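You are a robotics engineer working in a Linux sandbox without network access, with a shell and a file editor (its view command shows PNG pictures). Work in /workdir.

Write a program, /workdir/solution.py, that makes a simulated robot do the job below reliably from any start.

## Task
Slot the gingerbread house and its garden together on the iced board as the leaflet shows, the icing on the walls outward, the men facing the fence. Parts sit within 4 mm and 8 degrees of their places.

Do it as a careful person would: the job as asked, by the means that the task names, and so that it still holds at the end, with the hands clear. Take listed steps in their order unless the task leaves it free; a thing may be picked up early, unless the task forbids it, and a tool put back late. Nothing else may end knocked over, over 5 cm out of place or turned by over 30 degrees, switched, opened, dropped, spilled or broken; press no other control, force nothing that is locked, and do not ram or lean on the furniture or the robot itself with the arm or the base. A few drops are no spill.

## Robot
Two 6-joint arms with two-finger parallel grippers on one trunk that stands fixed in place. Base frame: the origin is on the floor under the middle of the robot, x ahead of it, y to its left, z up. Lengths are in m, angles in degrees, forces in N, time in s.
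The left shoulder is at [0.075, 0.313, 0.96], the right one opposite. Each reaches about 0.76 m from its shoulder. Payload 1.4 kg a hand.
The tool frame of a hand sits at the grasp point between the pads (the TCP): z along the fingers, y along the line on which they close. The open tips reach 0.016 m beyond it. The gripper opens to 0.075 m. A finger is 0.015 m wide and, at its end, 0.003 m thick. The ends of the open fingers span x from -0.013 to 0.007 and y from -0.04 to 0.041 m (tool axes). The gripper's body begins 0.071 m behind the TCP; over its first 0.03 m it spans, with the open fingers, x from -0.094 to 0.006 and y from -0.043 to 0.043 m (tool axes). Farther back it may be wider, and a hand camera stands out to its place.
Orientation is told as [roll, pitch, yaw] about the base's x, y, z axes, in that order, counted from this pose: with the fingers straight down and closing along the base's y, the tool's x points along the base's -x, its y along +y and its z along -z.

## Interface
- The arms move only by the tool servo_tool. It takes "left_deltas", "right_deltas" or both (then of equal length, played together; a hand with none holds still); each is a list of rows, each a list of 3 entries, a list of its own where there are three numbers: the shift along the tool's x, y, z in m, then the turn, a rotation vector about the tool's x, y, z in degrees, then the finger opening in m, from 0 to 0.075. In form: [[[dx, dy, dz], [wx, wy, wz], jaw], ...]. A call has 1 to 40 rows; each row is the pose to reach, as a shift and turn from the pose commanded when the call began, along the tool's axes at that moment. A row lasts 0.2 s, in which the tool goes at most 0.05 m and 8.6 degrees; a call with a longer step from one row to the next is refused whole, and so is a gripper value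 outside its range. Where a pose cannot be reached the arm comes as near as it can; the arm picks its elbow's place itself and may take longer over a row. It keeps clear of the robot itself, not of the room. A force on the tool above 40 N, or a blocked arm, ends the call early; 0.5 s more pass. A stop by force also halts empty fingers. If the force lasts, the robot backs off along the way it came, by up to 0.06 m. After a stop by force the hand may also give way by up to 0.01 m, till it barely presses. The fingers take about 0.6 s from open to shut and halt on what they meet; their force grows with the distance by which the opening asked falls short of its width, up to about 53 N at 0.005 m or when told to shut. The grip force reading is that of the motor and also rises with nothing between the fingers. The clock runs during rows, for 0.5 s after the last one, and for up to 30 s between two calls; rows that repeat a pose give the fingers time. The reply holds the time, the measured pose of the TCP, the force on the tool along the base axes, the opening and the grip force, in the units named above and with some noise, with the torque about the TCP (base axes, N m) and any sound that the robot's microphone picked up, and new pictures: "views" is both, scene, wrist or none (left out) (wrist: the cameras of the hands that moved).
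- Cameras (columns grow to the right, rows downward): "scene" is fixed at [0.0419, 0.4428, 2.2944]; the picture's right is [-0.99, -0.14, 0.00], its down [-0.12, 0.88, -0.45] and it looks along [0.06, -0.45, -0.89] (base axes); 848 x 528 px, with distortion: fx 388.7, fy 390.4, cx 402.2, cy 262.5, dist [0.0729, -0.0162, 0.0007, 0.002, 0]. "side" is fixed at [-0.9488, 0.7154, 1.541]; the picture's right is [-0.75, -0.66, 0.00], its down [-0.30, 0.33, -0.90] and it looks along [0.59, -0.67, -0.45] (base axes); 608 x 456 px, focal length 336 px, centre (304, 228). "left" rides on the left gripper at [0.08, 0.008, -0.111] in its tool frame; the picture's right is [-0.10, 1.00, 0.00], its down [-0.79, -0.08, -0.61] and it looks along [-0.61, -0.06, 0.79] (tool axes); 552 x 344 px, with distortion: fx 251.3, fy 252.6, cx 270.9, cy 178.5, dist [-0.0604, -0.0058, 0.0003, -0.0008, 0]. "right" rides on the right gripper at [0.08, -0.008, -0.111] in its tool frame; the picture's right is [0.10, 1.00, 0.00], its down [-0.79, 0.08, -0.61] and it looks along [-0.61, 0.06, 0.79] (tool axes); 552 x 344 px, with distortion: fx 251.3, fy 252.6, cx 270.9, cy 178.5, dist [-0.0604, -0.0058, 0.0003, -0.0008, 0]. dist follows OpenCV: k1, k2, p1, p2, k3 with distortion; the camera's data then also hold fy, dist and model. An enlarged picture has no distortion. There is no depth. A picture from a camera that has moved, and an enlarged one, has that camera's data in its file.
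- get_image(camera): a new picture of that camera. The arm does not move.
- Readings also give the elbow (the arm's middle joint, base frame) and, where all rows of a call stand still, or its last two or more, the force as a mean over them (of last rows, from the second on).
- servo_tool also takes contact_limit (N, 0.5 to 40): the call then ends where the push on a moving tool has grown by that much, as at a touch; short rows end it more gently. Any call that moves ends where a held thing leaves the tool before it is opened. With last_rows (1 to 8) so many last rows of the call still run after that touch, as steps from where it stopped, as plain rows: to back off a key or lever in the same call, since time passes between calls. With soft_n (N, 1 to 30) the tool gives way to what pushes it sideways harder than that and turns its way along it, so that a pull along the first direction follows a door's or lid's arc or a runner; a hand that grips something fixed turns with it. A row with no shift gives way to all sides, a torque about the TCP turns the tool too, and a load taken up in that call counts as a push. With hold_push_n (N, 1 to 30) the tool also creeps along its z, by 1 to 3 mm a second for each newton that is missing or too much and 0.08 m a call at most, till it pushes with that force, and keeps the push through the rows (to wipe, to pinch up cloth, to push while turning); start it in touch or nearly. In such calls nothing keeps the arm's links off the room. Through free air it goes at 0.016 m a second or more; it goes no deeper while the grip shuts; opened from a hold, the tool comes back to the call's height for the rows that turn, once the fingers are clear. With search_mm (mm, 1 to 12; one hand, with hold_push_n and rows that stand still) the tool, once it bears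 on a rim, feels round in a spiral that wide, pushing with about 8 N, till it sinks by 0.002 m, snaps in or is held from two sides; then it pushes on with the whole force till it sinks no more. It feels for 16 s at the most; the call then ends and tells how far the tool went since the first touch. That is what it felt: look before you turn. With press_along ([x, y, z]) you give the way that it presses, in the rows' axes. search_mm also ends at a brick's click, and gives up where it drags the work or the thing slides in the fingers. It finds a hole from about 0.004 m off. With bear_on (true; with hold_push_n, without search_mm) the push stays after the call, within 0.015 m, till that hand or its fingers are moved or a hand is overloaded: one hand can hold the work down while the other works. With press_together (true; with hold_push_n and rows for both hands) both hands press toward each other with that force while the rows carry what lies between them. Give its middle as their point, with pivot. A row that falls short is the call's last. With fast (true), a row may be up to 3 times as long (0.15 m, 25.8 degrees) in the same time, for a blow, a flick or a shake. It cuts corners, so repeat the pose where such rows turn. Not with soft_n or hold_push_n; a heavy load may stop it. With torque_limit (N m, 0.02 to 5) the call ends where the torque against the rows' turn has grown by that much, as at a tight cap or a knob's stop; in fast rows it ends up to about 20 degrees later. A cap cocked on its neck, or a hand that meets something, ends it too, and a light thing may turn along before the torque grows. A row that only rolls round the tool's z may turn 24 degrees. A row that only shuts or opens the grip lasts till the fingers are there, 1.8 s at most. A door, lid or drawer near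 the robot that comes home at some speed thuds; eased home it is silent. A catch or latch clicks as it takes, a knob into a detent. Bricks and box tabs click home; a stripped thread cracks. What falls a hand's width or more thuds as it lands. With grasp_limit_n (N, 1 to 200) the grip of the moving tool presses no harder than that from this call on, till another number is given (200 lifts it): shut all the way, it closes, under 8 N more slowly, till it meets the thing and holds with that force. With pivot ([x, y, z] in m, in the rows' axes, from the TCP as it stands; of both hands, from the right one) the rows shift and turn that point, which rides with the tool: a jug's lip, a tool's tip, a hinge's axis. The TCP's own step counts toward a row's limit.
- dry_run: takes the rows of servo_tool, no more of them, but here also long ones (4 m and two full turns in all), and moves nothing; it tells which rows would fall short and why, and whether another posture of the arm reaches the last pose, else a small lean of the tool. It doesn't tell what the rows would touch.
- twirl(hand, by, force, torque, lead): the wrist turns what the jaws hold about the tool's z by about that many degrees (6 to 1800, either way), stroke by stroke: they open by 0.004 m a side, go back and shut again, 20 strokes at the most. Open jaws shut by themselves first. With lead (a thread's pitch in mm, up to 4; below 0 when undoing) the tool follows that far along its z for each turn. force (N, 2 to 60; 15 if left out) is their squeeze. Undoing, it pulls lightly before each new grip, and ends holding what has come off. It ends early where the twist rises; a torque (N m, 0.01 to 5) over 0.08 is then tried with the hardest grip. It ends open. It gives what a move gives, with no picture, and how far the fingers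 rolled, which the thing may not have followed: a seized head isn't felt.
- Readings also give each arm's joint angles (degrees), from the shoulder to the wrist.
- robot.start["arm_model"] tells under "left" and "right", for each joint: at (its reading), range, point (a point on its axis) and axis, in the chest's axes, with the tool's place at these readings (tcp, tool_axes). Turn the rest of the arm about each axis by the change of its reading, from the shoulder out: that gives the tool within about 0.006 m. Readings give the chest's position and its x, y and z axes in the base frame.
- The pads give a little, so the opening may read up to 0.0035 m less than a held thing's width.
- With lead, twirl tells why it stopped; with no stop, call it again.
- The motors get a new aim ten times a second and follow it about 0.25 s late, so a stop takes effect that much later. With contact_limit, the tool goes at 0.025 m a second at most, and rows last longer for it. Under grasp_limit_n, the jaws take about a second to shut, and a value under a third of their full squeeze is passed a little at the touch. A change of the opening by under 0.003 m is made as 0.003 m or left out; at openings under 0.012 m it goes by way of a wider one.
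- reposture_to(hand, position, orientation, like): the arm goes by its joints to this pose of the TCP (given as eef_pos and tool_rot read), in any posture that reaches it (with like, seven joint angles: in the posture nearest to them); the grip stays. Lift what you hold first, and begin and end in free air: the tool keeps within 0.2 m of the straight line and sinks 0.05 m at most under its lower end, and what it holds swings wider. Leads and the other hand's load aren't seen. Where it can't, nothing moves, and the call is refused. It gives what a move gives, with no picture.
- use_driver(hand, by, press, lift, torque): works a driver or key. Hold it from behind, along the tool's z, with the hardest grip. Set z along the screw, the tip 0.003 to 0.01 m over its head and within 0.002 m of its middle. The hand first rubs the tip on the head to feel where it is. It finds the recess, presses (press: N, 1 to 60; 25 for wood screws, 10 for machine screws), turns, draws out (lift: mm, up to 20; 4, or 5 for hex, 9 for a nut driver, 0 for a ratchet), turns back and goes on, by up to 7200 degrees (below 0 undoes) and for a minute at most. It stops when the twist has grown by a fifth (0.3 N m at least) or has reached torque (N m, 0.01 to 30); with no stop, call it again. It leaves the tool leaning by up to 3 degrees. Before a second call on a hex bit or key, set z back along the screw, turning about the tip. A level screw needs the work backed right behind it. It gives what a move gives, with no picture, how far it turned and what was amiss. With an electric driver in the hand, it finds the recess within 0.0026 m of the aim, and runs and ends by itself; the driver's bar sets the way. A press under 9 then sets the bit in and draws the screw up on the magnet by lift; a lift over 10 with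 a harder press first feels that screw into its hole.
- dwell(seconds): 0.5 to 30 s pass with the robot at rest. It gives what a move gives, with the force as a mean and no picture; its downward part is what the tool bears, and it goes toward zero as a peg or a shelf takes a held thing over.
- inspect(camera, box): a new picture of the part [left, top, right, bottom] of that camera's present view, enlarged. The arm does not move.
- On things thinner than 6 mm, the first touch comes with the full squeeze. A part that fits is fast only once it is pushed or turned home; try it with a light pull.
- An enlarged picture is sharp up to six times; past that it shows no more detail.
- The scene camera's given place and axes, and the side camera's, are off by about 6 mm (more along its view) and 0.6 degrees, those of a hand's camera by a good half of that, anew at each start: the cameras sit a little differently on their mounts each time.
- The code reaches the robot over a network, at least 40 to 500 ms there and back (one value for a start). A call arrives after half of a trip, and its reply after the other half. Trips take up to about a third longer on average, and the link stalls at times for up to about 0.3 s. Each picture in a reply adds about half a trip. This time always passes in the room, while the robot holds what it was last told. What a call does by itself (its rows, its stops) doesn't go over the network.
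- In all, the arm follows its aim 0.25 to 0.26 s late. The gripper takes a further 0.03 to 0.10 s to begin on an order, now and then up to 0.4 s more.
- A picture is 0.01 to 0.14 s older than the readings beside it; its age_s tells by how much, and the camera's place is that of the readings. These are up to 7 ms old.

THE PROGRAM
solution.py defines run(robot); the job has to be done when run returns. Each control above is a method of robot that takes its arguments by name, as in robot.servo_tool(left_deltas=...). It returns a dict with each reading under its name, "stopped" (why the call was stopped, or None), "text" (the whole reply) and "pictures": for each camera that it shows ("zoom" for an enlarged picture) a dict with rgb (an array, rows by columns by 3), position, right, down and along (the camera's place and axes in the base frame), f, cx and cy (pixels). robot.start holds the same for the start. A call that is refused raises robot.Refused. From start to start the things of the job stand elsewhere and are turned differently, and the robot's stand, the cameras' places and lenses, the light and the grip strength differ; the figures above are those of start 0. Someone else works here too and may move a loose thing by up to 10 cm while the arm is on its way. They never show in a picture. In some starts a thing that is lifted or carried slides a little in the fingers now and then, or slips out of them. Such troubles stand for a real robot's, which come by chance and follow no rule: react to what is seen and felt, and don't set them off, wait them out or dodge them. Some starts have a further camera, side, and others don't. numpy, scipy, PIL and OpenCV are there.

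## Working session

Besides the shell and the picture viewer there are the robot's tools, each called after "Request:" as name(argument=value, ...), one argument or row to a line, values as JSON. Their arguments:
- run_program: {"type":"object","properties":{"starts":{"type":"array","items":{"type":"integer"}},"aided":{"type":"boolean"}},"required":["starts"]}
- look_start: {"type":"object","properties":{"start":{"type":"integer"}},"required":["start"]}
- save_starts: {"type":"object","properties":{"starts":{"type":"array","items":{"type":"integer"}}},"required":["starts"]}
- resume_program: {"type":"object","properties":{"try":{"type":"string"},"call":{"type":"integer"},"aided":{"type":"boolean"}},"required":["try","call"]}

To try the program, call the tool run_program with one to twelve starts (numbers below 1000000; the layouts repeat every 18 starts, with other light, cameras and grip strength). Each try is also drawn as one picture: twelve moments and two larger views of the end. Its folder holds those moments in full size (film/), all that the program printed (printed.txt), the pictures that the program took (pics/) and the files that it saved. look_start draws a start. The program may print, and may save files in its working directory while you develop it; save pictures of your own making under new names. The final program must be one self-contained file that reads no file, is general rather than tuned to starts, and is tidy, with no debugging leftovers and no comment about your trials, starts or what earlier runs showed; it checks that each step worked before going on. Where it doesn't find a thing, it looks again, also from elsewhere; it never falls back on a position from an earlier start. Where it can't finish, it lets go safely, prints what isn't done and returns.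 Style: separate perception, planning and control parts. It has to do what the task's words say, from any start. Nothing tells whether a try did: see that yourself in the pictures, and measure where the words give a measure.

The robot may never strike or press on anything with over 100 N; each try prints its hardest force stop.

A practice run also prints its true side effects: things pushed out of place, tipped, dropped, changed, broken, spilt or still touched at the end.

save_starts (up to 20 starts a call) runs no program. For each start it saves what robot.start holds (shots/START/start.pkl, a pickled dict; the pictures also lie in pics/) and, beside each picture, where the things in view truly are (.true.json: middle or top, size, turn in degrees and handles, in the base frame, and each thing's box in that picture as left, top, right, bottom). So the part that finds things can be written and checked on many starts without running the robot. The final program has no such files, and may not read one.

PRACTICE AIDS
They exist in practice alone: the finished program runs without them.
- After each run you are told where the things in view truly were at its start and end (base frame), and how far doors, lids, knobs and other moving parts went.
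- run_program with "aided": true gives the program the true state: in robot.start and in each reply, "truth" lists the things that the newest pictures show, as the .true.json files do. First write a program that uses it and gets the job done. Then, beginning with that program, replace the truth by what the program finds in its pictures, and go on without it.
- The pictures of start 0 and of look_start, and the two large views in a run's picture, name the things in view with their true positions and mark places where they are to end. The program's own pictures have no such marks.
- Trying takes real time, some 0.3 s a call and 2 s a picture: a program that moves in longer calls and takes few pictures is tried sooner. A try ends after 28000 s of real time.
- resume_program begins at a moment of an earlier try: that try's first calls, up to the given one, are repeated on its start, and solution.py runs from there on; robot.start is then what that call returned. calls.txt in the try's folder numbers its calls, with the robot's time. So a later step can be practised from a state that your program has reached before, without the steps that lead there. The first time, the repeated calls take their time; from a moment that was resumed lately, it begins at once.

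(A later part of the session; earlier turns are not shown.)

```bash
cd /workdir; cat src/d_world.py src/e_planning.py
```

```text
class Estimator:
    """Kalman filter over the arms' joint offsets, the table's height, and the places of the board and the racks."""

    ARM_NOISE = spread(1.3, 0.25)

    def __init__(self, arms, slabs):
        self.arms, self.slabs = arms, slabs
        self.rows = {arm: slice(1 + 6 * k, 7 + 6 * k) for k, arm in enumerate(arms)}
        self.rows.update({slab: slice(13 + 3 * k, 16 + 3 * k) for k, slab in enumerate(slabs)})
        self.state = np.r_[TABLE_HEIGHT, np.zeros(12 + 3 * len(slabs))]
        self.covariance = np.diag(np.r_[0.015, np.full(12, 3 * DEG), np.zeros(3 * len(slabs))] ** 2)

    @property
    def table(self):
        return self.state[0]

    def _slab_pose(self, state, slab):
        x, y, yaw = state[self.rows[slab]]
        return pose(x, y, state[0] + slab.height, yaw)

    def _expect(self, state, arm, slab):
        """The tool's pose in the slab's frame, and its slopes by the state."""
        poses = [inverse(self._slab_pose(trial, slab)) @ tool_pose(arm.side, arm.links + trial[self.rows[arm]])
                 for trial in np.vstack([state, state + 1e-5 * np.eye(len(state))])]
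        return poses[0], np.array([gap(poses[0], T) for T in poses[1:]]).T / 1e-5

    def doubt(self, arm, slab):
        """Six standard deviations of the tool's pose relative to the slab."""
        slopes = self._expect(self.state, arm, slab)[1]
        return np.sqrt(np.diag(slopes @ self.covariance @ slopes.T) + self.ARM_NOISE ** 2)

    def loosen(self, slab, shift, turn):
        """The slab is about where its body is now, but may have moved by so much more."""
        rows = self.rows[slab]
        self.state[rows] = *slab.local[:2, 3], yaw_of(slab.local)
        self.covariance[rows, rows] += np.diag([shift, shift, turn]) ** 2

    def update(self, arm, slab, covariance):
        """Take in the tool's pose relative to the slab, as a picture has just shown it."""
        seen = inverse(slab.world) @ arm.tool.world
        noise = covariance + np.diag(self.ARM_NOISE ** 2)
        state = self.state
        for number in range(4):
            expected, slopes = self._expect(state, arm, slab)
            surprise = gap(expected, seen) + slopes @ (state - self.state)
            weight = np.linalg.inv(slopes @ self.covariance @ slopes.T + noise)
            if number == 0 and surprise @ weight @ surprise > 22:
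                self.loosen(slab, 0.03, 0.2)
                state = self.state
                continue
            gain = self.covariance @ slopes.T @ weight
            state = self.state + gain @ surprise
        self.state, self.covariance = state, self.covariance - gain @ slopes @ self.covariance
        for each in self.slabs:
            each.local = self._slab_pose(state, each)
        for each in self.arms:
            each.offsets = state[self.rows[each]]
            each.reckon()
        arm.correct(slab.world @ seen)


class World:
    """What the robot knows of the things on the table."""

    def __init__(self, arms):
        self.arms = arms
        self.board = Slab("board", BOARD, 24)
        self.racks = {hand: Slab(hand + " rack", RACKS[hand], 17) for hand in SIDES}
        self.slabs = [self.board, *self.racks.values()]
        self.parts = kit_parts()
        for part in self.parts:
            if part.home is not None:
                part.parent, part.local = self.racks[part.hand], part.home
        self.estimator = Estimator(list(arms.values()), self.slabs)
        self.back, self.unseen = 0.62, 0.15

    @property
    def table(self):
        return self.estimator.table

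    def scene(self):
        return [body for body in self.slabs + self.parts if body.found] + [arm.tool for arm in self.arms.values()]

    def group(self, slab):
        """The slab and the parts that stand in it."""
        return [slab, *(part for part in self.parts if part.parent is slab and (part.fitted or part.home is not None))]

    def support(self, point):
        """The slab under a point, or None."""
        return next((slab for slab in self.slabs if slab.found and slab.covers(point)), None)

    def floor(self, point):
        slab = self.support(point)
        return self.table + (slab.height if slab else 0)


class Eyes:
    """Takes pictures with the hands' cameras and brings the world up to date with them."""

    def __init__(self, robot, world):
        self.robot, self.world = robot, world
        self.balance = {arm: np.ones(3) for arm in world.arms.values()}
        self.latest = {}

    def picture(self, arm):
        reply = self.robot.get_image(camera=arm.name)
        self.latest[arm] = self._develop(arm, reply["pictures"][arm.name])
        return self.latest[arm]

    def enlarged(self, arm, points):
        """An enlarged picture of the part of the view that holds the points."""
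        whole = self.latest[arm]
        size, pixels = np.array([whole.width, whole.height]), whole.project(points)
        pixels = np.clip(pixels, 0, size)
        half = size * np.clip(((np.ptp(pixels, axis=0) + 30) / size).max(), 0.22, 0.6) / 2
        centre = np.clip((pixels.min(0) + pixels.max(0)) / 2, half, size - half)
        reply = self.robot.inspect(camera=arm.name, box=[int(v) for v in (*(centre - half), *(centre + half))])
        return self._develop(arm, reply["pictures"]["zoom"])

    def _develop(self, arm, data):
        picture = Picture(data, arm.camera, self.balance[arm])
        picture.block(arm.tool, arm.opening)
        return picture

    def calibrate(self, arm):
        """Find how the camera sits on the hand from the open fingers in the first picture."""
        picture = self.latest[arm] = Picture(self.robot.start["pictures"][arm.name], arm.camera)
        fingers = [Body("finger", FINGERS[side], pose(y=side * arm.opening / 2), arm.tool) for side in (-1, 1)]
        free = {arm.camera: spread(np.array([2.2, 2.2, 5]), 0.2)}
        picture.block(arm.tool, None)
        Search(picture, arm.tool, fingers, fingers).refine(free, [3 * MM, 1.5 * MM])
        Fit([picture], fingers, free, fingers, (5, 3, 2, 2), {arm.camera: CAMERA_MOUNTS[arm.name]})
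        picture.block(arm.tool, arm.opening)

    def balance_on_board(self, arm):
        """Take the board's icing in the latest picture for white."""
        picture, grid = self.latest[arm], box_points((-0.1, -0.07, 0), (0.1, 0.07, 0), 0.01)
        pixels = picture.project(apply(self.world.board.world, grid))
        white = np.median(picture.sample(picture.rgb, pixels[picture.shows(pixels)][None])[0], axis=0)
        self.balance[arm] = self.balance[arm] * white.mean() / white

    def _fit_slab(self, arm, slab, pictures, free, sizes):
        """Fit a slab and what stands in it, after a rough search at these sizes. Returns its quality and the fit."""
        bodies = self.world.group(slab)
        scene = list({*self.world.scene(), *bodies})
        expected = {node: node.local for node in free}
        if sizes:
            Search(pictures[0], slab, bodies, scene, 240).refine(free, np.array(sizes) * MM)
        fit = Fit(pictures, bodies, free, scene, expected=expected)
        return fit.quality(bodies), fit

    def _accept(self, arm, slab, fit):
        self.world.estimator.update(arm, slab, fit.covariance[:6, :6])
        for body in self.world.group(slab):
            body.found = True

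    def track(self, arm, slab):
        """Find a slab in the latest picture, near where it was. Returns whether it is there."""
        doubt = self.world.estimator.doubt(arm, slab)
        trials = []
        for factor, sizes in ((2, ()), (2, (6, 3)), (4, (12, 6, 3))):
            quality, fit = self._fit_slab(arm, slab, [self.latest[arm]], {arm.tool: factor * doubt}, sizes)
            trials.append((quality, fit, arm.tool.local))
            arm.reckon()
            if quality > 0.76:
                break
        quality, fit, tool = max(trials, key=lambda trial: trial[0])
        if quality > 0.62:
            arm.tool.local = tool
            self._accept(arm, slab, fit)
        return quality > 0.62

    def find(self, arm, slab, reach, turn):
        """Search the latest picture for a slab, so far from where it is thought to be and turned by so much."""
        picture, before, bodies = self.latest[arm], slab.local, self.world.group(slab)
        turns = np.arange(-turn, turn + 1e-6, 12 * DEG)
        trials = []
        for start in Search(picture, slab, bodies, bodies).scan(reach, turns, 15 * MM, 4):
            slab.local = start
            quality, fit = self._fit_slab(arm, slab, [picture], {arm.tool: spread(20, 4)}, (12, 6, 3))
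            trials.append((quality, fit, arm.tool.local, start))
            arm.reckon()
        quality, fit, tool, start = max(trials, key=lambda trial: trial[0], default=(0, None, None, None))
        slab.local = before
        if quality > 0.62:
            slab.local, arm.tool.local = start, tool
            self.world.estimator.loosen(slab, 0.1, 0.5)
            self._accept(arm, slab, fit)
        return quality > 0.62

    def locate(self, arm, slab):
        """Take a picture and find a slab in it, also if it has been moved."""
        self.picture(arm)
        return self.track(arm, slab) or self.find(arm, slab, 0.135, 36 * DEG)

    def _fit_loose(self, pictures, part, sizes):
        """Fit a part that lies on something, perhaps aslant. Returns the quality of the fit."""
        scene = list({*self.world.scene(), part})
        free = {part: spread(np.array([8, 8, 5]), np.array([4, 4, 8]))}
        if part.shape is RIDGE_STICK:
            free[part][3] = 0
        Search(pictures[0], part, [part], scene).refine(free, np.array(sizes) * MM)
        fit = Fit(pictures, [part], free, scene)
        return fit.quality([part])

    def _lay_flat(self, part, T):
        part.parent = None
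        part.local = pose(*T[:2, 3], self.world.floor(T[:3, 3]) - part.shape.box[0, 2], yaw_of(T))

    def find_loose(self, arm, part, centre, reach):
        """Search the latest picture for a roof or for the ridge stick. Returns whether it is there."""
        picture, before = self.latest[arm], (part.parent, part.local)
        others = [other.world[:3, 3] for other in self.world.scene() if other is not part and other.shape is part.shape]
        self._lay_flat(part, pose(*centre))
        trials = []
        for start in Search(picture, part, [part], [part]).scan(reach, np.arange(0, 180, 10) * DEG, 7 * MM, 4):
            for turn in (0, 180)[:3 - len(part.kind.turns)]:
                self._lay_flat(part, start @ placed(0, 0, 0, turn))
                quality = self._fit_loose([picture], part, (6, 3))
                if all(np.linalg.norm(part.world[:3, 3] - other) > 0.04 for other in others):
                    trials.append((quality, part.local))
        quality, best = max(trials, key=lambda trial: trial[0], default=(0, None))
        if quality < 0.55:
            part.parent, part.local = before
            return False
        part.local, part.found = best, True
        part.hang_on(self.world.support(best[:3, 3]))
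        return True

    def refit(self, arm, part, spreads, enlarge=True):
        """Refine the pose of a part that is not held, in the latest picture. Returns the quality of the fit."""
        pictures, scene, expected = [self.latest[arm]], self.world.scene(), {part: part.local}
        fit = Fit(pictures, [part], {part: spreads}, scene)
        if enlarge:
            pictures.append(self.enlarged(arm, apply(part.world, part.shape.sparse)))
            fit = Fit(pictures, [part], {part: spreads}, scene, (6, 4, 3, 2), expected)
        return fit.quality([part])

    def align(self, arm, watcher, part):
        """Find the board and how the held part sits in the fingers, from its own hand and from the other one."""
        board = self.world.board
        viewers = [each for each in (watcher, arm) if each is not None and self.locate(each, board)]
        if arm not in viewers:
            return False
        pictures, scene, before = [self.latest[each] for each in viewers], self.world.scene(), arm.hold.local
        slide = 5 if len(viewers) == 2 else 0.3
        slip = spread(np.array([slide, 0.7, slide]), np.array([0.8, slide, 0.8]))
        trials = []
        for sizes in ((), (6, 3))[:len(viewers)]:
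            arm.hold.local = before
            if sizes:
                Search(pictures[0], arm.hold, [part], scene).refine({arm.hold: 2 * slip}, np.array(sizes) * MM)
            fit = Fit(pictures, [part], {arm.hold: slip}, scene, expected={arm.hold: before})
            trials.append((fit.quality([part]), arm.hold.local))
            if trials[-1][0] > 0.75:
                break
        arm.hold.local = max(trials, key=lambda trial: trial[0])[1]
        free = {each.tool: spread(2, 0.5) for each in viewers} | {arm.hold: slip}
        fit = Fit(pictures, [part, *self.world.group(board)], free, scene, (3, 2), {arm.hold: before})
        for each in viewers:
            each.correct(each.tool.local)
        return fit.quality([part]) > 0.4


# ======================================================================================
# Planning
# ======================================================================================

TRUNK_FRONT = 0.15
TRAVEL_ROOM = 0.025


class Planner:
    """Chooses grips, viewpoints and routes that the arms can reach and that keep clear of everything."""

    def __init__(self, world):
        self.world = world

    def room(self, points, skip=()):
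        """How far each point is from the nearest thing, the table or the edge of the work area; 4 cm at most."""
        world, flat = self.world, points.reshape(-1, 3)
        height = flat[:, 2] - world.table
        room = np.min([height - world.unseen, flat[:, 0] - TRUNK_FRONT, world.back + height / 4 - flat[:, 0]], axis=0).clip(max=0.04)
        for body in world.scene():
            if body not in skip:
                local, (low, high) = apply(inverse(body.world), flat), body.shape.box
                outside, berth = np.maximum(low - local, local - high), 0.025 * (body.shape is GRIPPER)
                near = np.flatnonzero((outside < room[:, None] + berth).all(1))
                if len(near):
                    distance = outside[near].max(1) if isinstance(body, Slab) else body.shape.distance(local[near])
                    room[near] = np.minimum(room[near], distance - berth)
        return room.reshape(points.shape[:-1])

    def _clear(self, T, opening, lift, skip):
        """The least room that a hand has at a pose and on its way from there along `lift`."""
        poses = shifted(np.array([T] * 3), np.outer([0, 0.4, 1], lift))
        hands = [arm.tool for arm in self.world.arms.values()]
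        return self.room(apply(poses, gripper_points(opening)), skip + hands).min()

    @staticmethod
    def reach_down(part):
        """How high above its grip the hand is clear of a part that it is about to take."""
        return part.shape.box[1, 2] - part.kind.grips[0, 2, 3] + 0.022

    def choose_grip(self, arm, part, goals):
        """The best grip for taking the part and putting it at one of the goals: (score, grip, goal, opening)."""
        kind, grips = part.kind, part.kind.grips
        picks = part.world @ grips
        pick_lift = UP * self.reach_down(part)
        pick_margin = np.minimum(arm.margin(arm.solve(picks)), arm.margin(arm.solve(shifted(picks, pick_lift))) + 3)
        places = goals[:, None] @ grips
        rise = goals[0, :3, 2] * kind.rise
        place_margin = np.minimum(arm.margin(arm.solve(places)), arm.margin(arm.solve(shifted(places, rise))))
        margin = np.minimum(pick_margin, place_margin)
        lean = np.arccos(-grips[:, 2, 2]) / DEG
        travel = np.abs(arm.solve(places) - arm.solve(picks)).sum(-1)
        score = np.minimum(margin, 16) - 0.12 * lean - 300 * np.abs(grips[:, 0, 3] - grips[0, 0, 3]) - 0.5 * travel
        openings, best = {}, None
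        for goal, grip in zip(*np.unravel_index(np.argsort(-score, axis=None), score.shape)):
            if margin[goal, grip] < 2 or (best and score[goal, grip] < best[0]):
                continue
            if grip not in openings:
                openings[grip] = next((kind.width + more for more in (0.024, 0.016, 0.01)
                                       if self._clear(picks[grip], kind.width + more, pick_lift, [part]) > 0.0015), None)
            if openings[grip]:
                room = self._clear(places[goal, grip], kind.width + RELEASE, rise, [part])
                value = score[goal, grip] - 1500 * max(0.006 - room, 0) * (part.shape is not RIDGE_STICK)
                if room > -0.002 * (part.shape is RIDGE_STICK) and (not best or value > best[0]):
                    best = value, grips[grip], goals[goal], openings[grip]
        return best

    def choose_lean(self, arm, part, tool):
        """The lean at which a biscuit best enters a slot of the board, one edge of its foot first; 0 for others."""
        kind, hand = part.kind, self.hand_points(arm)
        if kind.entry != SLOT_DEPTH * MM or kind.width != THICK * MM:
            return 0.0
        skip = [part, self.world.board, *(each.tool for each in self.world.arms.values())]

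        def ease(lean):
            T = tool(kind.entry, lean=1.4 * lean)
            return min(arm.margin(arm.solve(T)), 1e3 * self.room(apply(T, hand), skip).min())
        return max((-8 * DEG, 8 * DEG), key=ease)

    def choose_view(self, arm, lens, points, distance, along=UP, used=()):
        """Joint angles from which the camera sees most of the points, from about this distance, from a new side,
        and as nearly as may be along a line."""
        random, count, centre = np.random.default_rng(len(used)), 6000, points.mean(0)
        angles = random.uniform([-15, -60, -180], [15, 25, 180], (count, 3))
        poses = np.array([FINGERS_DOWN] * count)
        poses[:, :3, :3] = Rotation.from_euler("xyz", angles, degrees=True).as_matrix() @ FINGERS_DOWN[:3, :3]
        rays = unit(random.uniform([-0.5, -0.5, 1], [0.5, -0.1, 1], (count, 3))) * distance
        aims = apply(arm.camera.local, rays * random.uniform(0.85, 1.2, (count, 1)))
        poses[:, :3, 3] = centre - (poses[:, :3, :3] @ aims[..., None])[..., 0]
        joints = arm.solve(poses)
        cameras = poses @ arm.camera.local
        sight = unit(centre - cameras[:, :3, 3])
        other = next(each for each in self.world.arms.values() if each is not arm)
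        usable = np.flatnonzero((arm.margin(joints) > 6) & (sight[:, 2] < -0.4)
                                & (arm.side * (poses[:, 1, 3] - other.tool.world[1, 3]) > 0.07))
        score = lens.shows(lens.pixels(apply(np.linalg.inv(cameras[usable]), points)), 15).mean(1)
        score += 0.5 * np.abs(sight[usable] @ along) - 0.03 * np.abs(joints[usable] - arm.joints).sum(1)
        for earlier in used:
            score -= 0.5 * rising(sight[usable] @ unit(centre - earlier), np.cos(25 * DEG), 1)
        hand, views = self.hand_points(arm), []
        blockers = [body for body in self.world.scene() if body is not arm.tool and not isinstance(body, Slab)
                    and body.shape.distance(apply(inverse(body.world), points)).min() > 1e-4]
        for rank in np.argsort(-score)[:500]:
            index = usable[rank]
            if self.room(apply(poses[index], hand), [arm.tool, arm.load]).min() > 0.025:
                views.append((score[rank] - hidden(cameras[index, :3, 3], points, blockers).mean(), index))
                if len(views) == 25:
                    break
        if not views:
            raise Setback("there is no place to look from")
        return joints[max(views)[1]]

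    @staticmethod
    def hand_points(arm):
        """Points over the gripper and over what it holds, in the tool's frame."""
        points = gripper_points(max(arm.jaw, arm.opening))[::2]
        if arm.load is None:
            return points
        return np.vstack([points, apply(arm.hold.local @ arm.load.local, arm.load.shape.sparse)])

    def route(self, arm, goal):
        """Joint angles, a set for each row, that lead to the goal over everything in the way."""
        ends, points = np.array([arm.joints, goal]), self.hand_points(arm)
        skip = [arm.load, arm.tool]
        poses = tool_pose(arm.side, ends)
        at_ends = apply(poses, points)
        room_at_ends = self.room(at_ends, skip)
        lifts = sorted(((a, b) for a in (0, 0.04, 0.09, 0.15) for b in (0, 0.04, 0.09, 0.15)), key=sum)
        best = -np.inf, None
        for lift in lifts:
            over = arm.within_range(joint_angles(arm.side, shifted(poses, np.outer(lift, UP))))
            path = self._rows(arm, [ends[0], *over, ends[1]])
            along = apply(tool_pose(arm.side, np.vstack([path, (path[1:] + path[:-1]) / 2])), points)
            wanted = (room_at_ends[:, None] + 0.3 * np.linalg.norm(along - at_ends[:, None], axis=-1)).min(0)
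            slack = (self.room(along, skip) - np.minimum(wanted, TRAVEL_ROOM)).min()
            if slack > best[0]:
                best = slack, path
            if slack > -0.002:
                break
        if best[0] < -0.018:
            raise Setback("there is no clear way")
        return best[1]

    @staticmethod
    def _rows(arm, corners):
        rows = []
        for start, end in zip(corners, corners[1:]):
            poses = tool_pose(arm.side, np.linspace(start, end, 9))
            steps = np.array([gap(A, B) for A, B in zip(poses, poses[1:])])
            count = 8 * max(np.linalg.norm(steps[:, :3], axis=1).max() / 0.03,
                            np.linalg.norm(steps[:, 3:], axis=1).max() / (6.5 * DEG))
            rows += list(np.linspace(start, end, int(count + 0.95) + 1)[1:])
        return np.array(rows + [corners[-1]])
```

```bash
cd /workdir; cat src/f_control.py src/g_job.py
```

```text
# ======================================================================================
# Control
# ======================================================================================

FRICTION = np.array([0.38, 0.79, 0.9, 0.74, 0.65, 0.68]) * DEG
SAG = np.array([0, 0.11, 0.14, 0.04, 0, 0]) * DEG
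BACKLASH = np.array([0.16, 0.07, 0.03, 0.08, 0.1, 0.1]) * DEG
STIFFNESS = np.array([80, 80, 80, 10, 10, 10])
GRIP_FORCE = 25


def friction(joints):
    """By how much each joint trails its command; the shoulder and the wrist do more so as they bear more."""
    upper_arm, hand = np.sin(joints[1]), np.sin(joints[1:4].sum())
    return FRICTION + np.array([0, 0.83 * upper_arm + 0.18 * hand, 0, 0.4 * hand, 0, 0]) * DEG


class Setback(Exception):
    """A step did not work out."""


class Arm:
    """One arm. Goals are true poses of the tool; joint offsets, backlash and friction are allowed for here."""

    def __init__(self, robot, name):
        self.robot, self.name, self.side = robot, name, SIDES[name]
        self.tool = Body(name + " hand", GRIPPER)
        self.camera = Body("camera", None, CAMERA_MOUNTS[name], self.tool)
        self.hold = Body("hold", None, None, self.tool)
        self.offsets, self.residual = np.zeros(6), np.eye(4)
        self.play = np.zeros(6)
        self.lag = np.zeros((2, 6))
        self.motors = joint_angles(self.side, self._reported(robot.start))
        self.command, self.jaw, self.load = None, WIDE_OPEN, None
        self.read(robot.start)

    @property
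    def links(self):
        return self.motors - self.play

    @property
    def joints(self):
        return self.links + self.offsets

    def _reported(self, reply):
        roll, pitch, yaw = np.array(reply[self.name + "_tool_rot"]) * DEG
        return pose(*reply[self.name + "_eef_pos"], yaw, pitch, roll) @ FINGERS_DOWN

    def _turn_motors(self, motors):
        self.play = np.clip(self.play + motors - self.motors, -BACKLASH, BACKLASH)
        self.motors = motors

    def read(self, reply):
        self._turn_motors(joint_angles(self.side, self._reported(reply)))
        self.opening = reply[self.name + "_grip_width"]
        self.reckon()

    def reckon(self):
        """Set the tool's pose from the joints and from what the last picture showed."""
        self.tool.local = tool_pose(self.side, self.joints) @ self.residual

    def correct(self, T):
        """A picture shows that the tool is at this pose."""
        self.residual = inverse(tool_pose(self.side, self.joints)) @ T
        self.reckon()

    def solve(self, T):
        """Joint angles for one pose of the tool or for an array of them."""
        return joint_angles(self.side, T @ inverse(self.residual))

    def margin(self, joints):
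        return np.minimum(joint_margin(joints - self.offsets), joint_margin(joints) + 3)

    def within_range(self, joints):
        return np.clip(joints, *(JOINT_RANGE + [3 * DEG, -3 * DEG] + self.offsets[:, None]).T)

    def give(self, point, direction):
        """Metres by which a point that rides on the tool gives way to a newton along a direction."""
        T = self.tool.world
        torques = jacobian(self.side, self.joints).T @ np.r_[direction @ T[:3, :3],
                                                            np.cross(point - T[:3, 3], direction) @ T[:3, :3]]
        return float(torques @ (torques / STIFFNESS))

    def _take_command(self):
        """Rows count from the commanded pose, so make that known: command the pose at which the arm is."""
        self.command = self.motors - SAG
        T = tool_pose(self.side, self.command)
        angles = Rotation.from_matrix((T @ FINGERS_DOWN)[:3, :3]).as_euler("xyz", degrees=True)
        try:
            self.read(self.robot.reposture_to(hand=self.name, position=T[:3, 3].tolist(), orientation=angles.tolist()))
        except self.robot.Refused:
            pass

    def _send(self, commands):
        """Play joint commands, a row each, or more rows where a step is too long for one."""
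        if self.command is None:
            self._take_command()
        rows = [self.command]
        for command in np.clip(commands, *(JOINT_RANGE + [0.5 * DEG, -0.5 * DEG]).T):
            step = gap(*tool_pose(self.side, np.array([rows[-1], command])))
            count = 1 + int(max(np.linalg.norm(step[:3]) / 0.044, np.linalg.norm(step[3:]) / (7.6 * DEG)))
            rows += list(np.linspace(rows[-1], command, count + 1)[1:])
        for first in range(1, len(rows), 40):
            origin, *poses = tool_pose(self.side, np.array(rows[first - 1:first + 40]))
            deltas = [[step[:3].tolist(), (step[3:] / DEG).tolist(), self.jaw]
                      for step in (gap(origin, T) for T in poses)]
            reply = self.robot.servo_tool(**{self.name + "_deltas": deltas}, views="none", grasp_limit_n=GRIP_FORCE)
            if reply["stopped"] or "short" in reply["text"]:
                self.command = None
                self.read(reply)
                raise Setback(f"the {self.name} arm stopped ({reply['stopped'] or 'it fell short'})")
        self.command = rows[-1]
        return reply

    def follow(self, path):
        """Pass through joint angles, a row each. Returns the way (-1 to 1) in which each joint turned last."""
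        way, last, motors, commands = np.zeros(6), self.joints, [], []
        for joints in path:
            way = np.clip(way + (joints - last) / (0.1 * DEG), -1, 1)
            motors.append(joints - self.offsets + BACKLASH * way + self.play * (1 - np.abs(way)))
            band = friction(joints) + (self.lag[1] - self.lag[0]) / 2
            commands.append(motors[-1] - SAG + self.lag.mean(0) + way * band)
            last = joints
        reply = self._send(commands + commands[-1:])
        for passed in motors[:-2]:
            self._turn_motors(passed)
        self.read(reply)
        return way

    def line(self, *goals, pace=0.012):
        """Go straight from goal to goal, `pace` metres in a row."""
        poses = [self.tool.world]
        for goal in goals:
            start = poses[-1]
            step = gap(start, goal)
            count = 1 + int(max(np.linalg.norm(step[:3]), np.linalg.norm(step[3:]) * 0.12) / pace)
            poses += [start @ from_step(step * k / count) for k in range(1, count + 1)]
        return self.follow(self.within_range(self.solve(np.array(poses[1:]))))

    def settle(self, goal, points, tolerance, tries=3):
        """In free air, bring points that ride on the tool to their places at `goal`, learning the joints' lag."""
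        for _ in range(tries):
            if np.linalg.norm(apply(goal, points) - apply(self.tool.world, points), axis=1).max() < tolerance:
                break
            way = self.line(goal)
            short = np.clip(self.solve(goal) - self.joints, -0.4 * DEG, 0.4 * DEG)
            self.lag = np.clip(self.lag + 0.25 * short * (way == [[-1], [1]]), -0.4 * DEG, 0.4 * DEG)

    def set_jaw(self, opening):
        """Stand still, pushing on nothing, and open or shut the fingers."""
        self.read(self._send([self.motors - SAG]))
        self.jaw = float(opening)
        for _ in range(4):
            before = self.opening
            self.read(self._send([self.command]))
            if abs(self.opening - opening) < 0.002 or abs(self.opening - before) < 0.0005:
                break


class Seating:
    """Works a held part down into its place. Heights and shifts are in the axes of that place."""

    PRESS = 1.5

    def __init__(self, arm, part, slab, goal):
        self.arm, self.part, self.slab, self.goal = arm, part, slab, goal
        self.lean = 0.0

    @property
    def held(self):
        return self.arm.hold.local @ self.part.local

    def tool(self, height, x=0.0, y=0.0, lean=0.0):
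        return self.slab.world @ self.goal @ pose(x, y, height, roll=lean) @ inverse(self.held)

    def start(self, height):
        """The tool's pose with the part over its opening; if it leans, with its low edge over the slot's middle."""
        return self.tool(height, 0, 0.0025 * np.sign(self.lean), self.lean)

    def height(self):
        return gap(self.slab.world @ self.goal, self.part.world)[2]

    def hover(self, height):
        low, high = self.part.shape.box
        corners = apply(self.held, box_points(low, [*high[:2], low[2]], 1))
        self.arm.line(self.start(height), pace=0.008)
        self.arm.settle(self.start(height), corners, 0.0018)

    def work_home(self):
        """Press the part down lightly; where it sticks, rub it round, harder and harder. Returns if it is home."""
        arm, entry = self.arm, self.part.kind.entry
        give = [arm.give(self.part.world[:3, 3], axis) for axis in (self.slab.world @ self.goal)[:3, :3].T]
        press = self.PRESS * give[2]
        if self.lean:
            toward, low = -np.sign(self.lean) * give[1], entry - press - 0.002
            arm.line(self.start(entry - press), self.tool(low, 0, 1.2 * toward, self.lean), pace=0.003)
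            for force in (0.8, 1.5):
                if self.height() > entry - 0.003:
                    arm.line(*(self.tool(low, way * force * give[0], toward, self.lean) for way in (1, -1, 0)),
                             pace=0.005)
            if self.height() > entry - 0.003:
                return False
            arm.line(self.tool(self.height() - press, 0, 0.3 * toward), self.tool(-press), pace=0.004)
        force = 0
        while self.height() > 0.0015 and force < 2.2:
            before = self.height()
            low = (before - 0.002 if force else max(before - 0.012, 0)) - press
            ring = [self.tool(low, force * give[0] * np.cos(angle), force * give[1] * np.sin(angle))
                    for angle in np.arange(9) * np.pi / 4 if force]
            arm.line(self.tool(low), *ring, self.tool(low), pace=0.004)
            force = 0 if self.height() < before - 0.003 else force + 0.7
        return self.height() < 0.003


# ======================================================================================
# The job
# ======================================================================================

class Builder:
    def __init__(self, robot):
        self.arms = {name: Arm(robot, name) for name in SIDES}
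        self.world = World(self.arms)
        self.eyes, self.planner = Eyes(robot, self.world), Planner(self.world)
        self.parked = set()

    # ---- moving about ----

    def other(self, arm):
        return next(each for each in self.arms.values() if each is not arm)

    def move(self, arm, joints):
        self.parked.discard(arm)
        arm.follow(self.planner.route(arm, arm.within_range(joints)))

    def park(self, arm):
        if arm not in self.parked:
            self.move(arm, arm.solve(pose(0.3, 0.42 * arm.side, ARM_BASE[2]) @ FINGERS_DOWN))
            self.parked.add(arm)

    def travel(self, arm, joints):
        """Take an arm to joint angles, once the other arm is out of its way."""
        self.park(self.other(arm))
        self.move(arm, joints)

    def look_for(self, arm, points, distance, found, tries=4):
        """Look at points from one side after another, till `found()` is true of the picture."""
        used = []
        for _ in range(tries):
            self.park(self.other(arm))
            self.move(arm, self.planner.choose_view(arm, self.eyes.latest[arm], points, distance, used=used))
            used.append(arm.camera.world[:3, 3])
            self.eyes.picture(arm)
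            if found():
                return True
        return False

    # ---- finding things ----

    def find_slab(self, arm, slab, reach, turn):
        eyes, points = self.eyes, apply(slab.world, slab.shape.sparse)
        if not self.look_for(arm, points, 0.36, lambda: (slab.found and eyes.track(arm, slab))
                             or eyes.find(arm, slab, reach, turn)):
            raise Setback(f"the {slab.name} is nowhere to be seen")

    def find_loose(self, part):
        """Find a roof or the ridge stick, on or about its rack or in front of the board."""
        arm, world, eyes = self.arms[part.hand], self.world, self.eyes
        rack = world.racks[part.hand]
        front = apply(rack.world, np.array([45 * arm.side, -170, 0]) * MM)
        between = np.mean([apply(each.world, np.array([0, -190, 0]) * MM) for each in world.racks.values()], axis=0)
        for centre, slab in ((front, rack), (between, world.board)):
            def found():
                eyes.track(arm, slab)
                return eyes.find_loose(arm, part, centre, 0.19)
            if eyes.find_loose(arm, part, centre, 0.19) or self.look_for(
                    arm, centre + box_points((-0.12, -0.15, 0), (0.12, 0.15, 0), 0.04), 0.34, found, 2):
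                return
        raise Setback(f"the {part.name} is nowhere to be seen")

    def survey(self):
        world, eyes, board = self.world, self.eyes, self.world.board
        board.local = pose(0.43, 0, world.table + board.height)
        for arm in self.arms.values():
            eyes.calibrate(arm)
            if eyes.find(arm, board, *((0.06, 12 * DEG) if board.found else (0.18, np.pi))):
                eyes.balance_on_board(arm)
        for hand, arm in self.arms.items():
            self.find_slab(arm, board, 0.18, np.pi)
            eyes.balance_on_board(arm)
            rack = world.racks[hand]
            rack.local = pose(0.53, 0.35 * arm.side, world.table + rack.height, -90 * DEG)
            self.find_slab(arm, rack, 0.15, 36 * DEG)
            for part in world.parts:
                if part.hand == hand and part.home is None:
                    self.find_loose(part)
        world.unseen = 0
        world.back = 0.075 + max(apply(slab.world, slab.shape.sparse)[:, 0].max() for slab in world.slabs)

    # ---- one part ----

    def goals(self, part):
        return self.world.board.world @ part.goal @ part.kind.turns

    def pick(self, arm, part):
        """Take a part out of its rack or off what it lies on. Returns which of its goals the grip suits."""
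        eyes, kind = self.eyes, part.kind
        choice = self.planner.choose_grip(arm, part, self.goals(part))
        if choice is None:
            raise Setback("no grip reaches it")
        _, grip, goal, opening = choice
        goal = inverse(self.world.board.world) @ goal
        above = self.planner.reach_down(part)
        arm.jaw = opening
        self.travel(arm, arm.solve(shifted(part.world @ grip, UP * (above + 0.02))))
        if not eyes.locate(arm, part.parent or self.world.racks[part.hand]) and part.home is not None:
            raise Setback("its rack is not to be seen")
        loose = spread(np.array([6, 6, 3]), np.array([3, 3, 6]))
        standing = spread(np.array([0.7, 0.5, 0.5]), np.array([1.5, 0.5, 0.7]))
        if part.home is None:
            eyes._fit_loose([eyes.latest[arm]], part, (6, 3))
        if eyes.refit(arm, part, loose if part.home is None else standing, part.home is None) < 0.4:
            raise Setback("it is not where it was")
        target, tips = part.world @ grip, np.array([[0, 0, 0.01]])
        arm.line(shifted(target, UP * above))
        arm.settle(shifted(target, UP * above), tips, (opening - kind.width) / 4)
        arm.line(target, pace=0.007)
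        arm.settle(target, tips, 0.0018)
        arm.set_jaw(0)
        if abs(arm.opening + 0.001 - kind.width) > 0.003:
            raise Setback(f"the fingers shut to {arm.opening / MM:.0f} mm")
        off = gap(target, arm.tool.world) * [1, 0, 1, 0, 1, 0]
        arm.load, arm.hold.local = part, np.eye(4)
        part.parent, part.local = arm.hold, inverse(grip @ from_step(off))
        here = arm.tool.world
        arm.line(shifted(here, UP * 0.018), shifted(here, UP * 0.045), pace=0.006)
        return goal

    def watch(self, arm, part):
        """Bring the other hand's camera to where it sees the held part from the side. Returns that arm."""
        watcher, points = self.other(arm), apply(part.world, part.shape.sparse[::3])
        try:
            watcher.jaw = WIDE_OPEN
            self.move(watcher, self.planner.choose_view(watcher, self.eyes.latest[watcher], points, 0.28,
                                                        arm.tool.world[:3, 1]))
        except Setback:
            return None
        return watcher

    def insert(self, arm, part, goal):
        """Bring a held part to its place on the board, and work it home."""
        kind, seating = part.kind, Seating(arm, part, self.world.board, goal)
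        seating.lean = self.planner.choose_lean(arm, part, seating.tool)
        self.travel(arm, arm.solve(seating.start(kind.rise + 0.008)))
        watcher = self.watch(arm, part)
        for attempt in range(6):
            if not self.eyes.align(arm, watcher, part):
                raise Setback("it is not to be seen over the board")
            if seating.height() > kind.entry + 0.03:
                seating.hover(kind.rise)
                seating.hover(kind.entry + 0.008)
                self.eyes.align(arm, None, part)
            seating.hover(kind.entry + 0.006)
            if seating.work_home():
                return watcher
            arm.line(seating.start(kind.entry + 0.008), pace=0.005)
        raise Setback("it does not go in")

    def let_go(self, arm, part):
        arm.set_jaw(part.kind.width + RELEASE)
        part.hang_on(self.world.board)
        arm.load = None
        arm.line(shifted(arm.tool.world, part.world[:3, 2] * (self.planner.reach_down(part) + 0.015)), pace=0.008)

    def check(self, arm, part, goal):
        """Whether a picture shows the part in its place."""
        part.local = goal
        if not self.eyes.locate(arm, self.world.board):
            return False
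        quality = self.eyes.refit(arm, part, spread(1.5, 2), False)
        off = gap(goal, part.local)
        part.fitted = quality > 0.5 and np.linalg.norm(off[:3]) < 0.0035 and np.linalg.norm(off[3:]) < 7 * DEG
        return part.fitted

    def fit(self, part):
        arm = self.arms[part.hand]
        goal = self.pick(arm, part)
        watcher = self.insert(arm, part, goal)
        self.let_go(arm, part)
        self.check(watcher or arm, part, goal)

    def build(self):
        self.survey()
        for part in self.world.parts:
            self.fit(part)
        for arm in self.arms.values():
            self.park(arm)


def run(robot):
    Builder(robot).build()
```

```bash
cd /workdir; cat exp/trace.py; cat ed.py sh.py; cut -c1-170 runs/018_start14/log.txt | head -210
```

```text
# ---------- development tracing (not part of the final file) ----------
import time, traceback, pickle, os
np.set_printoptions(precision=1, suppress=True, linewidth=200)
LOG = open('log.txt', 'w', buffering=1); DEV = dict(t=0, n=0, B=None, goal=None, calls=0, depth=0)
def log(*a): print('%5.0f' % DEV['t'], ' ' * DEV['depth'], *a, file=LOG)
def mmdeg(s): return '[%s]' % ' '.join('%.1f' % v for v in np.r_[s[:3] / MM, s[3:] / DEG])
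def overlay(pic, contours, name, k=2):
    im = cv2.resize(np.clip(pic.rgb, 0, 255).astype('u1'), None, fx=k, fy=k, interpolation=cv2.INTER_CUBIC)
    for c in contours:
        if c.picture is pic and len(c.points):
            for p, m, s, cr in zip(c.pixels(), c.misfit(), c.strength, c.crease):
                col = ((0, 200, 255) if cr else (0, 255, 0)) if s > 0.1 and abs(m) < 1.2 else (255, 0, 255)
                cv2.circle(im, (int((p[0] * k - .5) * 16), int((p[1] * k - .5) * 16)), 16, col, -1, cv2.LINE_AA, 4)
    cv2.imwrite('o_%s.jpg' % name, im[:, :, ::-1], [1, 85])
def traced(cls, name, after=None, before=None):
    f = getattr(cls, name)
    def g(self, *a, **k):
        names = ' '.join(x.name for x in a if hasattr(x, 'name'))
        if before: log('>', name, names); before(self, *a)
        t = time.process_time(); DEV['depth'] += 1
        try: r = f(self, *a, **k)
        finally: DEV['depth'] -= 1
        if after:
            s = after(self, r, *a)
            if s is not None: log(name, names, s, '(%.1fs)' % (time.process_time() - t) if time.process_time() - t > .6 else '')
        return r
    setattr(cls, name, g)
_fit_init = Fit.__init__
def fit_init(self, pictures, *a, **k): _fit_init(self, pictures, *a, **k); DEV['fit'] = self; self.pictures = pictures
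Fit.__init__ = fit_init
def shot(arm, tag, extra=()):
    DEV['n'] += 1; B = DEV['B']; pic = B.eyes.latest[arm]; scene = B.world.scene(); cs = [Contour(pic, b, scene) for b in scene]
    for c in cs: c.match(3)
    overlay(pic, cs, '%03d_%s' % (DEV['n'], tag))
    for p in DEV['fit'].pictures[1:]:
        if p.focal[0] > 300: overlay(p, DEV['fit'].contours, '%03d_%s_z' % (DEV['n'], tag))
    return '#%d' % DEV['n']
def err(arm):
    if arm.load is None or DEV['goal'] is None: return None
    return mmdeg(gap(DEV['B'].world.board.world @ DEV['goal'], arm.load.world))
def slabs(s): return '%.3f %.3f %.1f' % (*s.world[:2, 3], yaw_of(s.world) / DEG)
_read = Arm.read
def read(self, reply): _read(self, reply); DEV['t'] = reply['time_s']; DEV['calls'] += 1; DEV['reply'] = reply
Arm.read = read
traced(Eyes, '_fit_slab', lambda s, r, *a: DEV.setdefault('q', []).append('%.2f' % r[0]))
traced(Eyes, '_fit_loose', lambda s, r, *a: DEV.setdefault('q', []).append('%.2f' % r))
def quals(): return ','.join(DEV.pop('q', []))
traced(Eyes, 'track', lambda s, r, arm, slab: '%s %s %s res %s' % (r, quals(), slabs(slab), mmdeg(to_step(arm.residual))) + ('' if r else shot(arm, 'track')))
traced(Eyes, 'find', lambda s, r, arm, slab, *a: '%s %s %s %s %s' % (r, quals(), slabs(slab), arm.offsets / DEG, shot(arm, 'find')))
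traced(Eyes, 'find_loose', lambda s, r, arm, part, *a: '%s %s %s z%.3f %s' % (r, quals(), slabs(part), part.world[2, 3], shot(arm, 'loose')))
traced(Eyes, 'refit', lambda s, r, arm, part, *a: '%.2f %s %s' % (r, mmdeg(gap(DEV['fit'].expected[part], part.local)), shot(arm, 'refit')))
traced(Eyes, 'align', lambda s, r, arm, w, part, *a: '%s %.2f hold %s err %s %s %s' % (r, DEV['fit'].quality([part]), mmdeg(to_step(arm.hold.local)), err(arm), shot(arm, 'align'), shot(w, 'watch') if w else ''))
traced(Arm, 'line', lambda s, r, *a: err(s))
traced(Arm, 'set_jaw', lambda s, r, *a: '%.1f' % (s.opening / MM))
traced(Planner, 'choose_grip', lambda s, r, *a: r and 'score %.1f lean %.0f open %.0f' % (r[0], np.arcsin(r[1][2, 0]) / DEG, r[3] / MM))
traced(Planner, 'choose_view', lambda s, r, *a: '')
traced(Seating, 'work_home', lambda s, r: r, lambda s: None)
traced(Builder, 'insert', lambda s, r, *a: DEV.update(goal=None), lambda s, arm, part, goal: DEV.update(goal=goal))
traced(Builder, 'fit', lambda s, r, part: 'fitted=%s' % part.fitted, lambda s, part: None)
def run(robot):
    B = DEV['B'] = Builder(robot); t0 = time.time()
    try: main(B)
    except Exception: log(traceback.format_exc()); print(traceback.format_exc().splitlines()[-1])
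    print('t %.0f calls %d real %.0f cpu %.0f' % (DEV['t'], DEV['calls'], time.time() - t0, time.process_time()), 'fitted:', ''.join('01'[int(p.fitted)] for p in B.world.parts))
def main(B): B.build()
JL = []
_follow = Arm.follow
def follow(self, path):
    m0 = self.motors.copy(); j0 = self.joints.copy(); way = _follow(self, path)
    JL.append(dict(t=DEV['t'], h=self.name, m0=m0, m=self.motors.copy(), c=self.command.copy(), way=way, want=path[-1] - j0, miss=self.joints - path[-1], n=len(path), load=self.load is not None, lag=self.lag.copy()))
    pickle.dump(JL, open('joints.pkl', 'wb')); return way
Arm.follow = follow
def sub(f,a,b,n=1):
    f='/workdir/src/'+f if '/' not in f else f
    s=open(f).read(); assert a in s,(f,a); open(f,'w').write(s.replace(a,b) if n==0 else s.replace(a,b,n))
def between(f,a,b,new):
    f='/workdir/src/'+f if '/' not in f else f
    s=open(f).read(); i=s.index(a); j=s.index(b,i+1) if b else len(s); open(f,'w').write(s[:i]+new+s[j:])
import sys,glob,cv2,numpy as np
run=sorted(glob.glob('/workdir/runs/%s*'%sys.argv[1]))[0]; fs=[]
for n in sys.argv[2:]:
    fs+=sorted(glob.glob(run+'/o_%03d_*.jpg'%int(n))) if n.isdigit() else sorted(glob.glob(run+'/'+n))
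cols=1 if len(fs)==1 else 2 if len(fs)<=4 else 3; w={1:1104,2:800,3:552}[cols]
ims=[cv2.resize(cv2.imread(f),(w,int(w*.623)),interpolation=cv2.INTER_AREA) for f in fs]
for i,f in zip(ims,fs): cv2.putText(i,f.split('/')[-1][:-4],(4,16),0,.5,(0,255,255),1)
while len(ims)%cols: ims.append(ims[0]*0)
cv2.imwrite('/workdir/v/a.png',np.vstack([np.hstack(ims[r:r+cols]) for r in range(0,len(ims),cols)]))
    0  find left board True 0.97,0.12,0.11,0.16 0.347 -0.033 -88.6 [-0.2  0.8  1.   1.8 -1.4  0.1] #1 (1.8s)
    0  find right board True 0.98,0.98,0.98,0.98 0.385 -0.023 -80.3 [ 0.2 -0.  -0.3 -2.6  2.1 -0.2] #2 (1.1s)
    7  choose_view left  
   10  track left board True 0.91 0.383 -0.021 -80.6 res [0.4 -2.7 0.0 -0.6 -0.0 -0.3] 
   10  choose_view left  
   14  find left left rack True 0.88,0.08,0.21,0.07 0.448 0.334 -87.8 [-2.6 -0.1  0.7  3.  -1.9  6.2] #3 (1.4s)
   14  find_loose left left roof True 0.28,0.82,0.24,0.26,0.56,0.17,0.33,0.31 0.257 0.327 -87.6 z0.756 #4 (3.5s)
   23  choose_view right  
   26  track right board True 0.98 0.378 -0.016 -80.0 res [-0.5 0.0 -0.0 -0.0 -0.1 0.1] 
   26  choose_view right  
   30  find right right rack True 0.85,0.27,0.22,0.18 0.473 -0.356 -88.3 [ 2.  -1.1  0.1 -2.   2.1  2.1] #5 (1.4s)
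   30  find_loose right right roof False 0.21,0.11,0.35,0.23,0.26,0.26,0.15,0.21 0.000 0.000 0.0 z0.000 #6 (3.4s)
   30  choose_view right  
   36  track right right rack True 0.85 0.473 -0.356 -88.4 res [-0.8 -0.3 0.2 0.1 0.2 -0.0] 
   36  find_loose right right roof False 0.19,0.18,0.24,0.25,0.23,0.17,0.18,0.06 0.000 0.000 0.0 z0.000 #7 (3.1s)
   36  choose_view right  
   44  track right right rack True 0.87 0.474 -0.356 -88.2 res [0.2 -0.4 -0.2 -0.1 -0.5 -0.1] 
   44  find_loose right right roof True 0.77,0.63,0.21,0.22,0.24,0.30,0.28,0.60 0.256 -0.408 137.7 z0.762 #8 (3.3s)
   44  find_loose right ridge stick True 0.83,0.81,0.74,0.74 0.229 -0.277 158.9 z0.767 #9 (1.7s)
   44  > fit door gable
   44   choose_grip left door gable score 13.5 lean -10 open 31 
   55   track left left rack True 0.88 0.446 0.334 -88.1 res [0.7 -0.1 -0.1 0.1 -0.4 0.1] 
   55   refit left door gable 0.85 [0.1 0.1 0.0 0.1 0.1 0.0] #10 
   62   set_jaw  5.4 
   65   > insert left door gable
   70     track left board True 0.97 0.377 -0.021 -80.8 res [0.5 -0.6 2.5 0.2 -0.0 0.1] 
   70    align left door gable True 0.82 hold [-0.1 0.3 -0.0 0.3 -0.0 0.5] err [-0.6 -4.0 19.1 7.2 1.1 -1.2] #11  
   72    line  [-2.1 2.1 15.4 7.9 0.4 -0.1] 
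   73    line  [-0.4 1.6 16.5 7.8 0.1 -0.1] 
   74    line  [-0.1 1.9 17.3 7.9 0.0 -0.0] 
   74    > work_home 
   77     line  [1.3 -1.6 6.2 10.0 -0.1 -0.0] 
   79     line  [1.3 -1.2 -1.1 0.3 -0.3 -0.1] 
   79    work_home  True 
   81   set_jaw  16.4 
   83   track left board True 0.91 0.378 -0.022 -81.1 res [0.8 0.1 0.7 0.1 0.2 -0.1] 
   83   refit left door gable 0.73 [0.2 -0.1 -0.2 -0.2 0.3 0.8] #12 
   83  fit door gable fitted=True (2.1s)
   83  > fit window gable
   83   choose_grip right window gable score 10.7 lean -25 open 31 
   93   track right right rack True 0.75,0.74,0.76 0.478 -0.360 -88.5 res [1.1 -0.0 0.3 -0.1 0.3 0.0] 
   93   refit right window gable 0.58 [-0.0 -0.0 0.0 0.0 -0.0 -0.1] #13 
  101   set_jaw  5.2 
  103   > insert right window gable
  112    choose_view left  
  116     track left board True 0.85 0.379 -0.016 -80.2 res [0.7 1.0 -0.1 0.5 -0.1 -0.1] 
  116     track right board True 0.66,0.85 0.381 -0.013 -80.2 res [2.8 1.4 1.1 -0.5 0.0 -0.1] 
  116    align right left window gable True 0.50 hold [0.8 -0.6 -0.2 0.4 -0.5 -0.1] err [-2.5 4.0 21.1 -7.1 -0.3 0.4] #14 #15 (0.7s)
  118    line  [-1.6 0.3 15.2 -7.5 0.3 -0.1] 
  119    line  [0.0 -3.2 17.2 -8.1 0.1 -0.0] 
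  119    > work_home 
  123     line  [0.6 1.0 9.0 -10.7 -0.2 -0.3] 
  125     line  [1.7 -1.9 -0.3 -0.4 -0.5 -0.1] 
  125    work_home  True 
  127   set_jaw  16.2 
  129   track left board True 0.86 0.380 -0.013 -80.0 res [1.0 0.7 0.0 0.5 -0.3 0.1] 
  129   refit left window gable 0.79 [-0.1 -0.1 -0.1 0.4 -0.0 0.4] #16 
  129  fit window gable fitted=True (2.8s)
  129  > fit left wall
  129   choose_grip left left wall score 12.4 lean -20 open 31 
  143   track left left rack True 0.20,0.91 0.446 0.336 -87.5 res [-0.6 -1.6 -1.2 0.6 0.0 -0.2] 
  143   refit left left wall 0.92 [-0.0 -0.2 -0.0 -0.1 -0.0 -0.0] #17 
  151   set_jaw  5.2 
  153   > insert left left wall
  158    choose_view right  
  162     track right board True 0.81 0.379 -0.014 -79.9 res [0.6 -0.6 0.1 -0.7 0.0 -0.4] 
  162     track left board True 0.86 0.378 -0.014 -79.8 res [-0.1 -1.5 0.6 0.1 -0.1 0.2] 
  162    align left right left wall True 0.64 hold [0.8 0.4 0.3 -0.4 -0.1 0.0] err [2.6 0.6 97.3 -0.9 -0.1 -0.3] #18 #19 
  164    line  [-0.3 -0.7 91.1 -0.3 -0.3 -0.2] 
  165    line  [1.4 -2.0 92.2 -0.4 -0.4 -0.0] 
  166    line  [-0.8 -0.6 94.4 -0.1 -0.0 0.1] 
  167  Traceback (most recent call last):
  File "solution.py", line 1677, in run
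    try: main(B)
         ~~~~^^^
  File "solution.py", line 1680, in main
    def main(B): B.build()
                 ~~~~~~~^^
  File "solution.py", line 1607, in build
    self.fit(part)
    ~~~~~~~~^^^^^^
  File "solution.py", line 1636, in g
    try: r = f(self, *a, **k)
             ~^^^^^^^^^^^^^^^
  File "solution.py", line 1600, in fit
    watcher = self.insert(arm, part, goal)
  File "solution.py", line 1636, in g
    try: r = f(self, *a, **k)
             ~^^^^^^^^^^^^^^^
  File "solution.py", line 1573, in insert
    seating.hover(kind.entry + 0.008)
    ~~~~~~~~~~~~~^^^^^^^^^^^^^^^^^^^^
  File "solution.py", line 1399, in hover
    self.arm.line(self.start(height), pace=0.008)
    ~~~~~~~~~~~~~^^^^^^^^^^^^^^^^^^^^^^^^^^^^^^^^
  File "solution.py", line 1636, in g
    try: r = f(self, *a, **k)
             ~^^^^^^^^^^^^^^^
  File "solution.py", line 1351, in line
    return self.follow(self.within_range(self.solve(np.array(poses[1:]))))
           ~~~~~~~~~~~^^^^^^^^^^^^^^^^^^^^^^^^^^^^^^^^^^^^^^^^^^^^^^^^^^^^
  File "solution.py", line 1684, in follow
    m0 = self.motors.copy(); j0 = self.joints.copy(); way = _follow(self, path)
                                                            ~~~~~~~^^^^^^^^^^^^
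  File "solution.py", line 1337, in follow
    reply = self._send(commands + commands[-1:])
  File "solution.py", line 1324, in _send
    raise Setback(f"the {self.name} arm stopped ({reply['stopped'] or 'it fell short'})")
<run_path>.Setback: the left arm stopped (it fell short)
```

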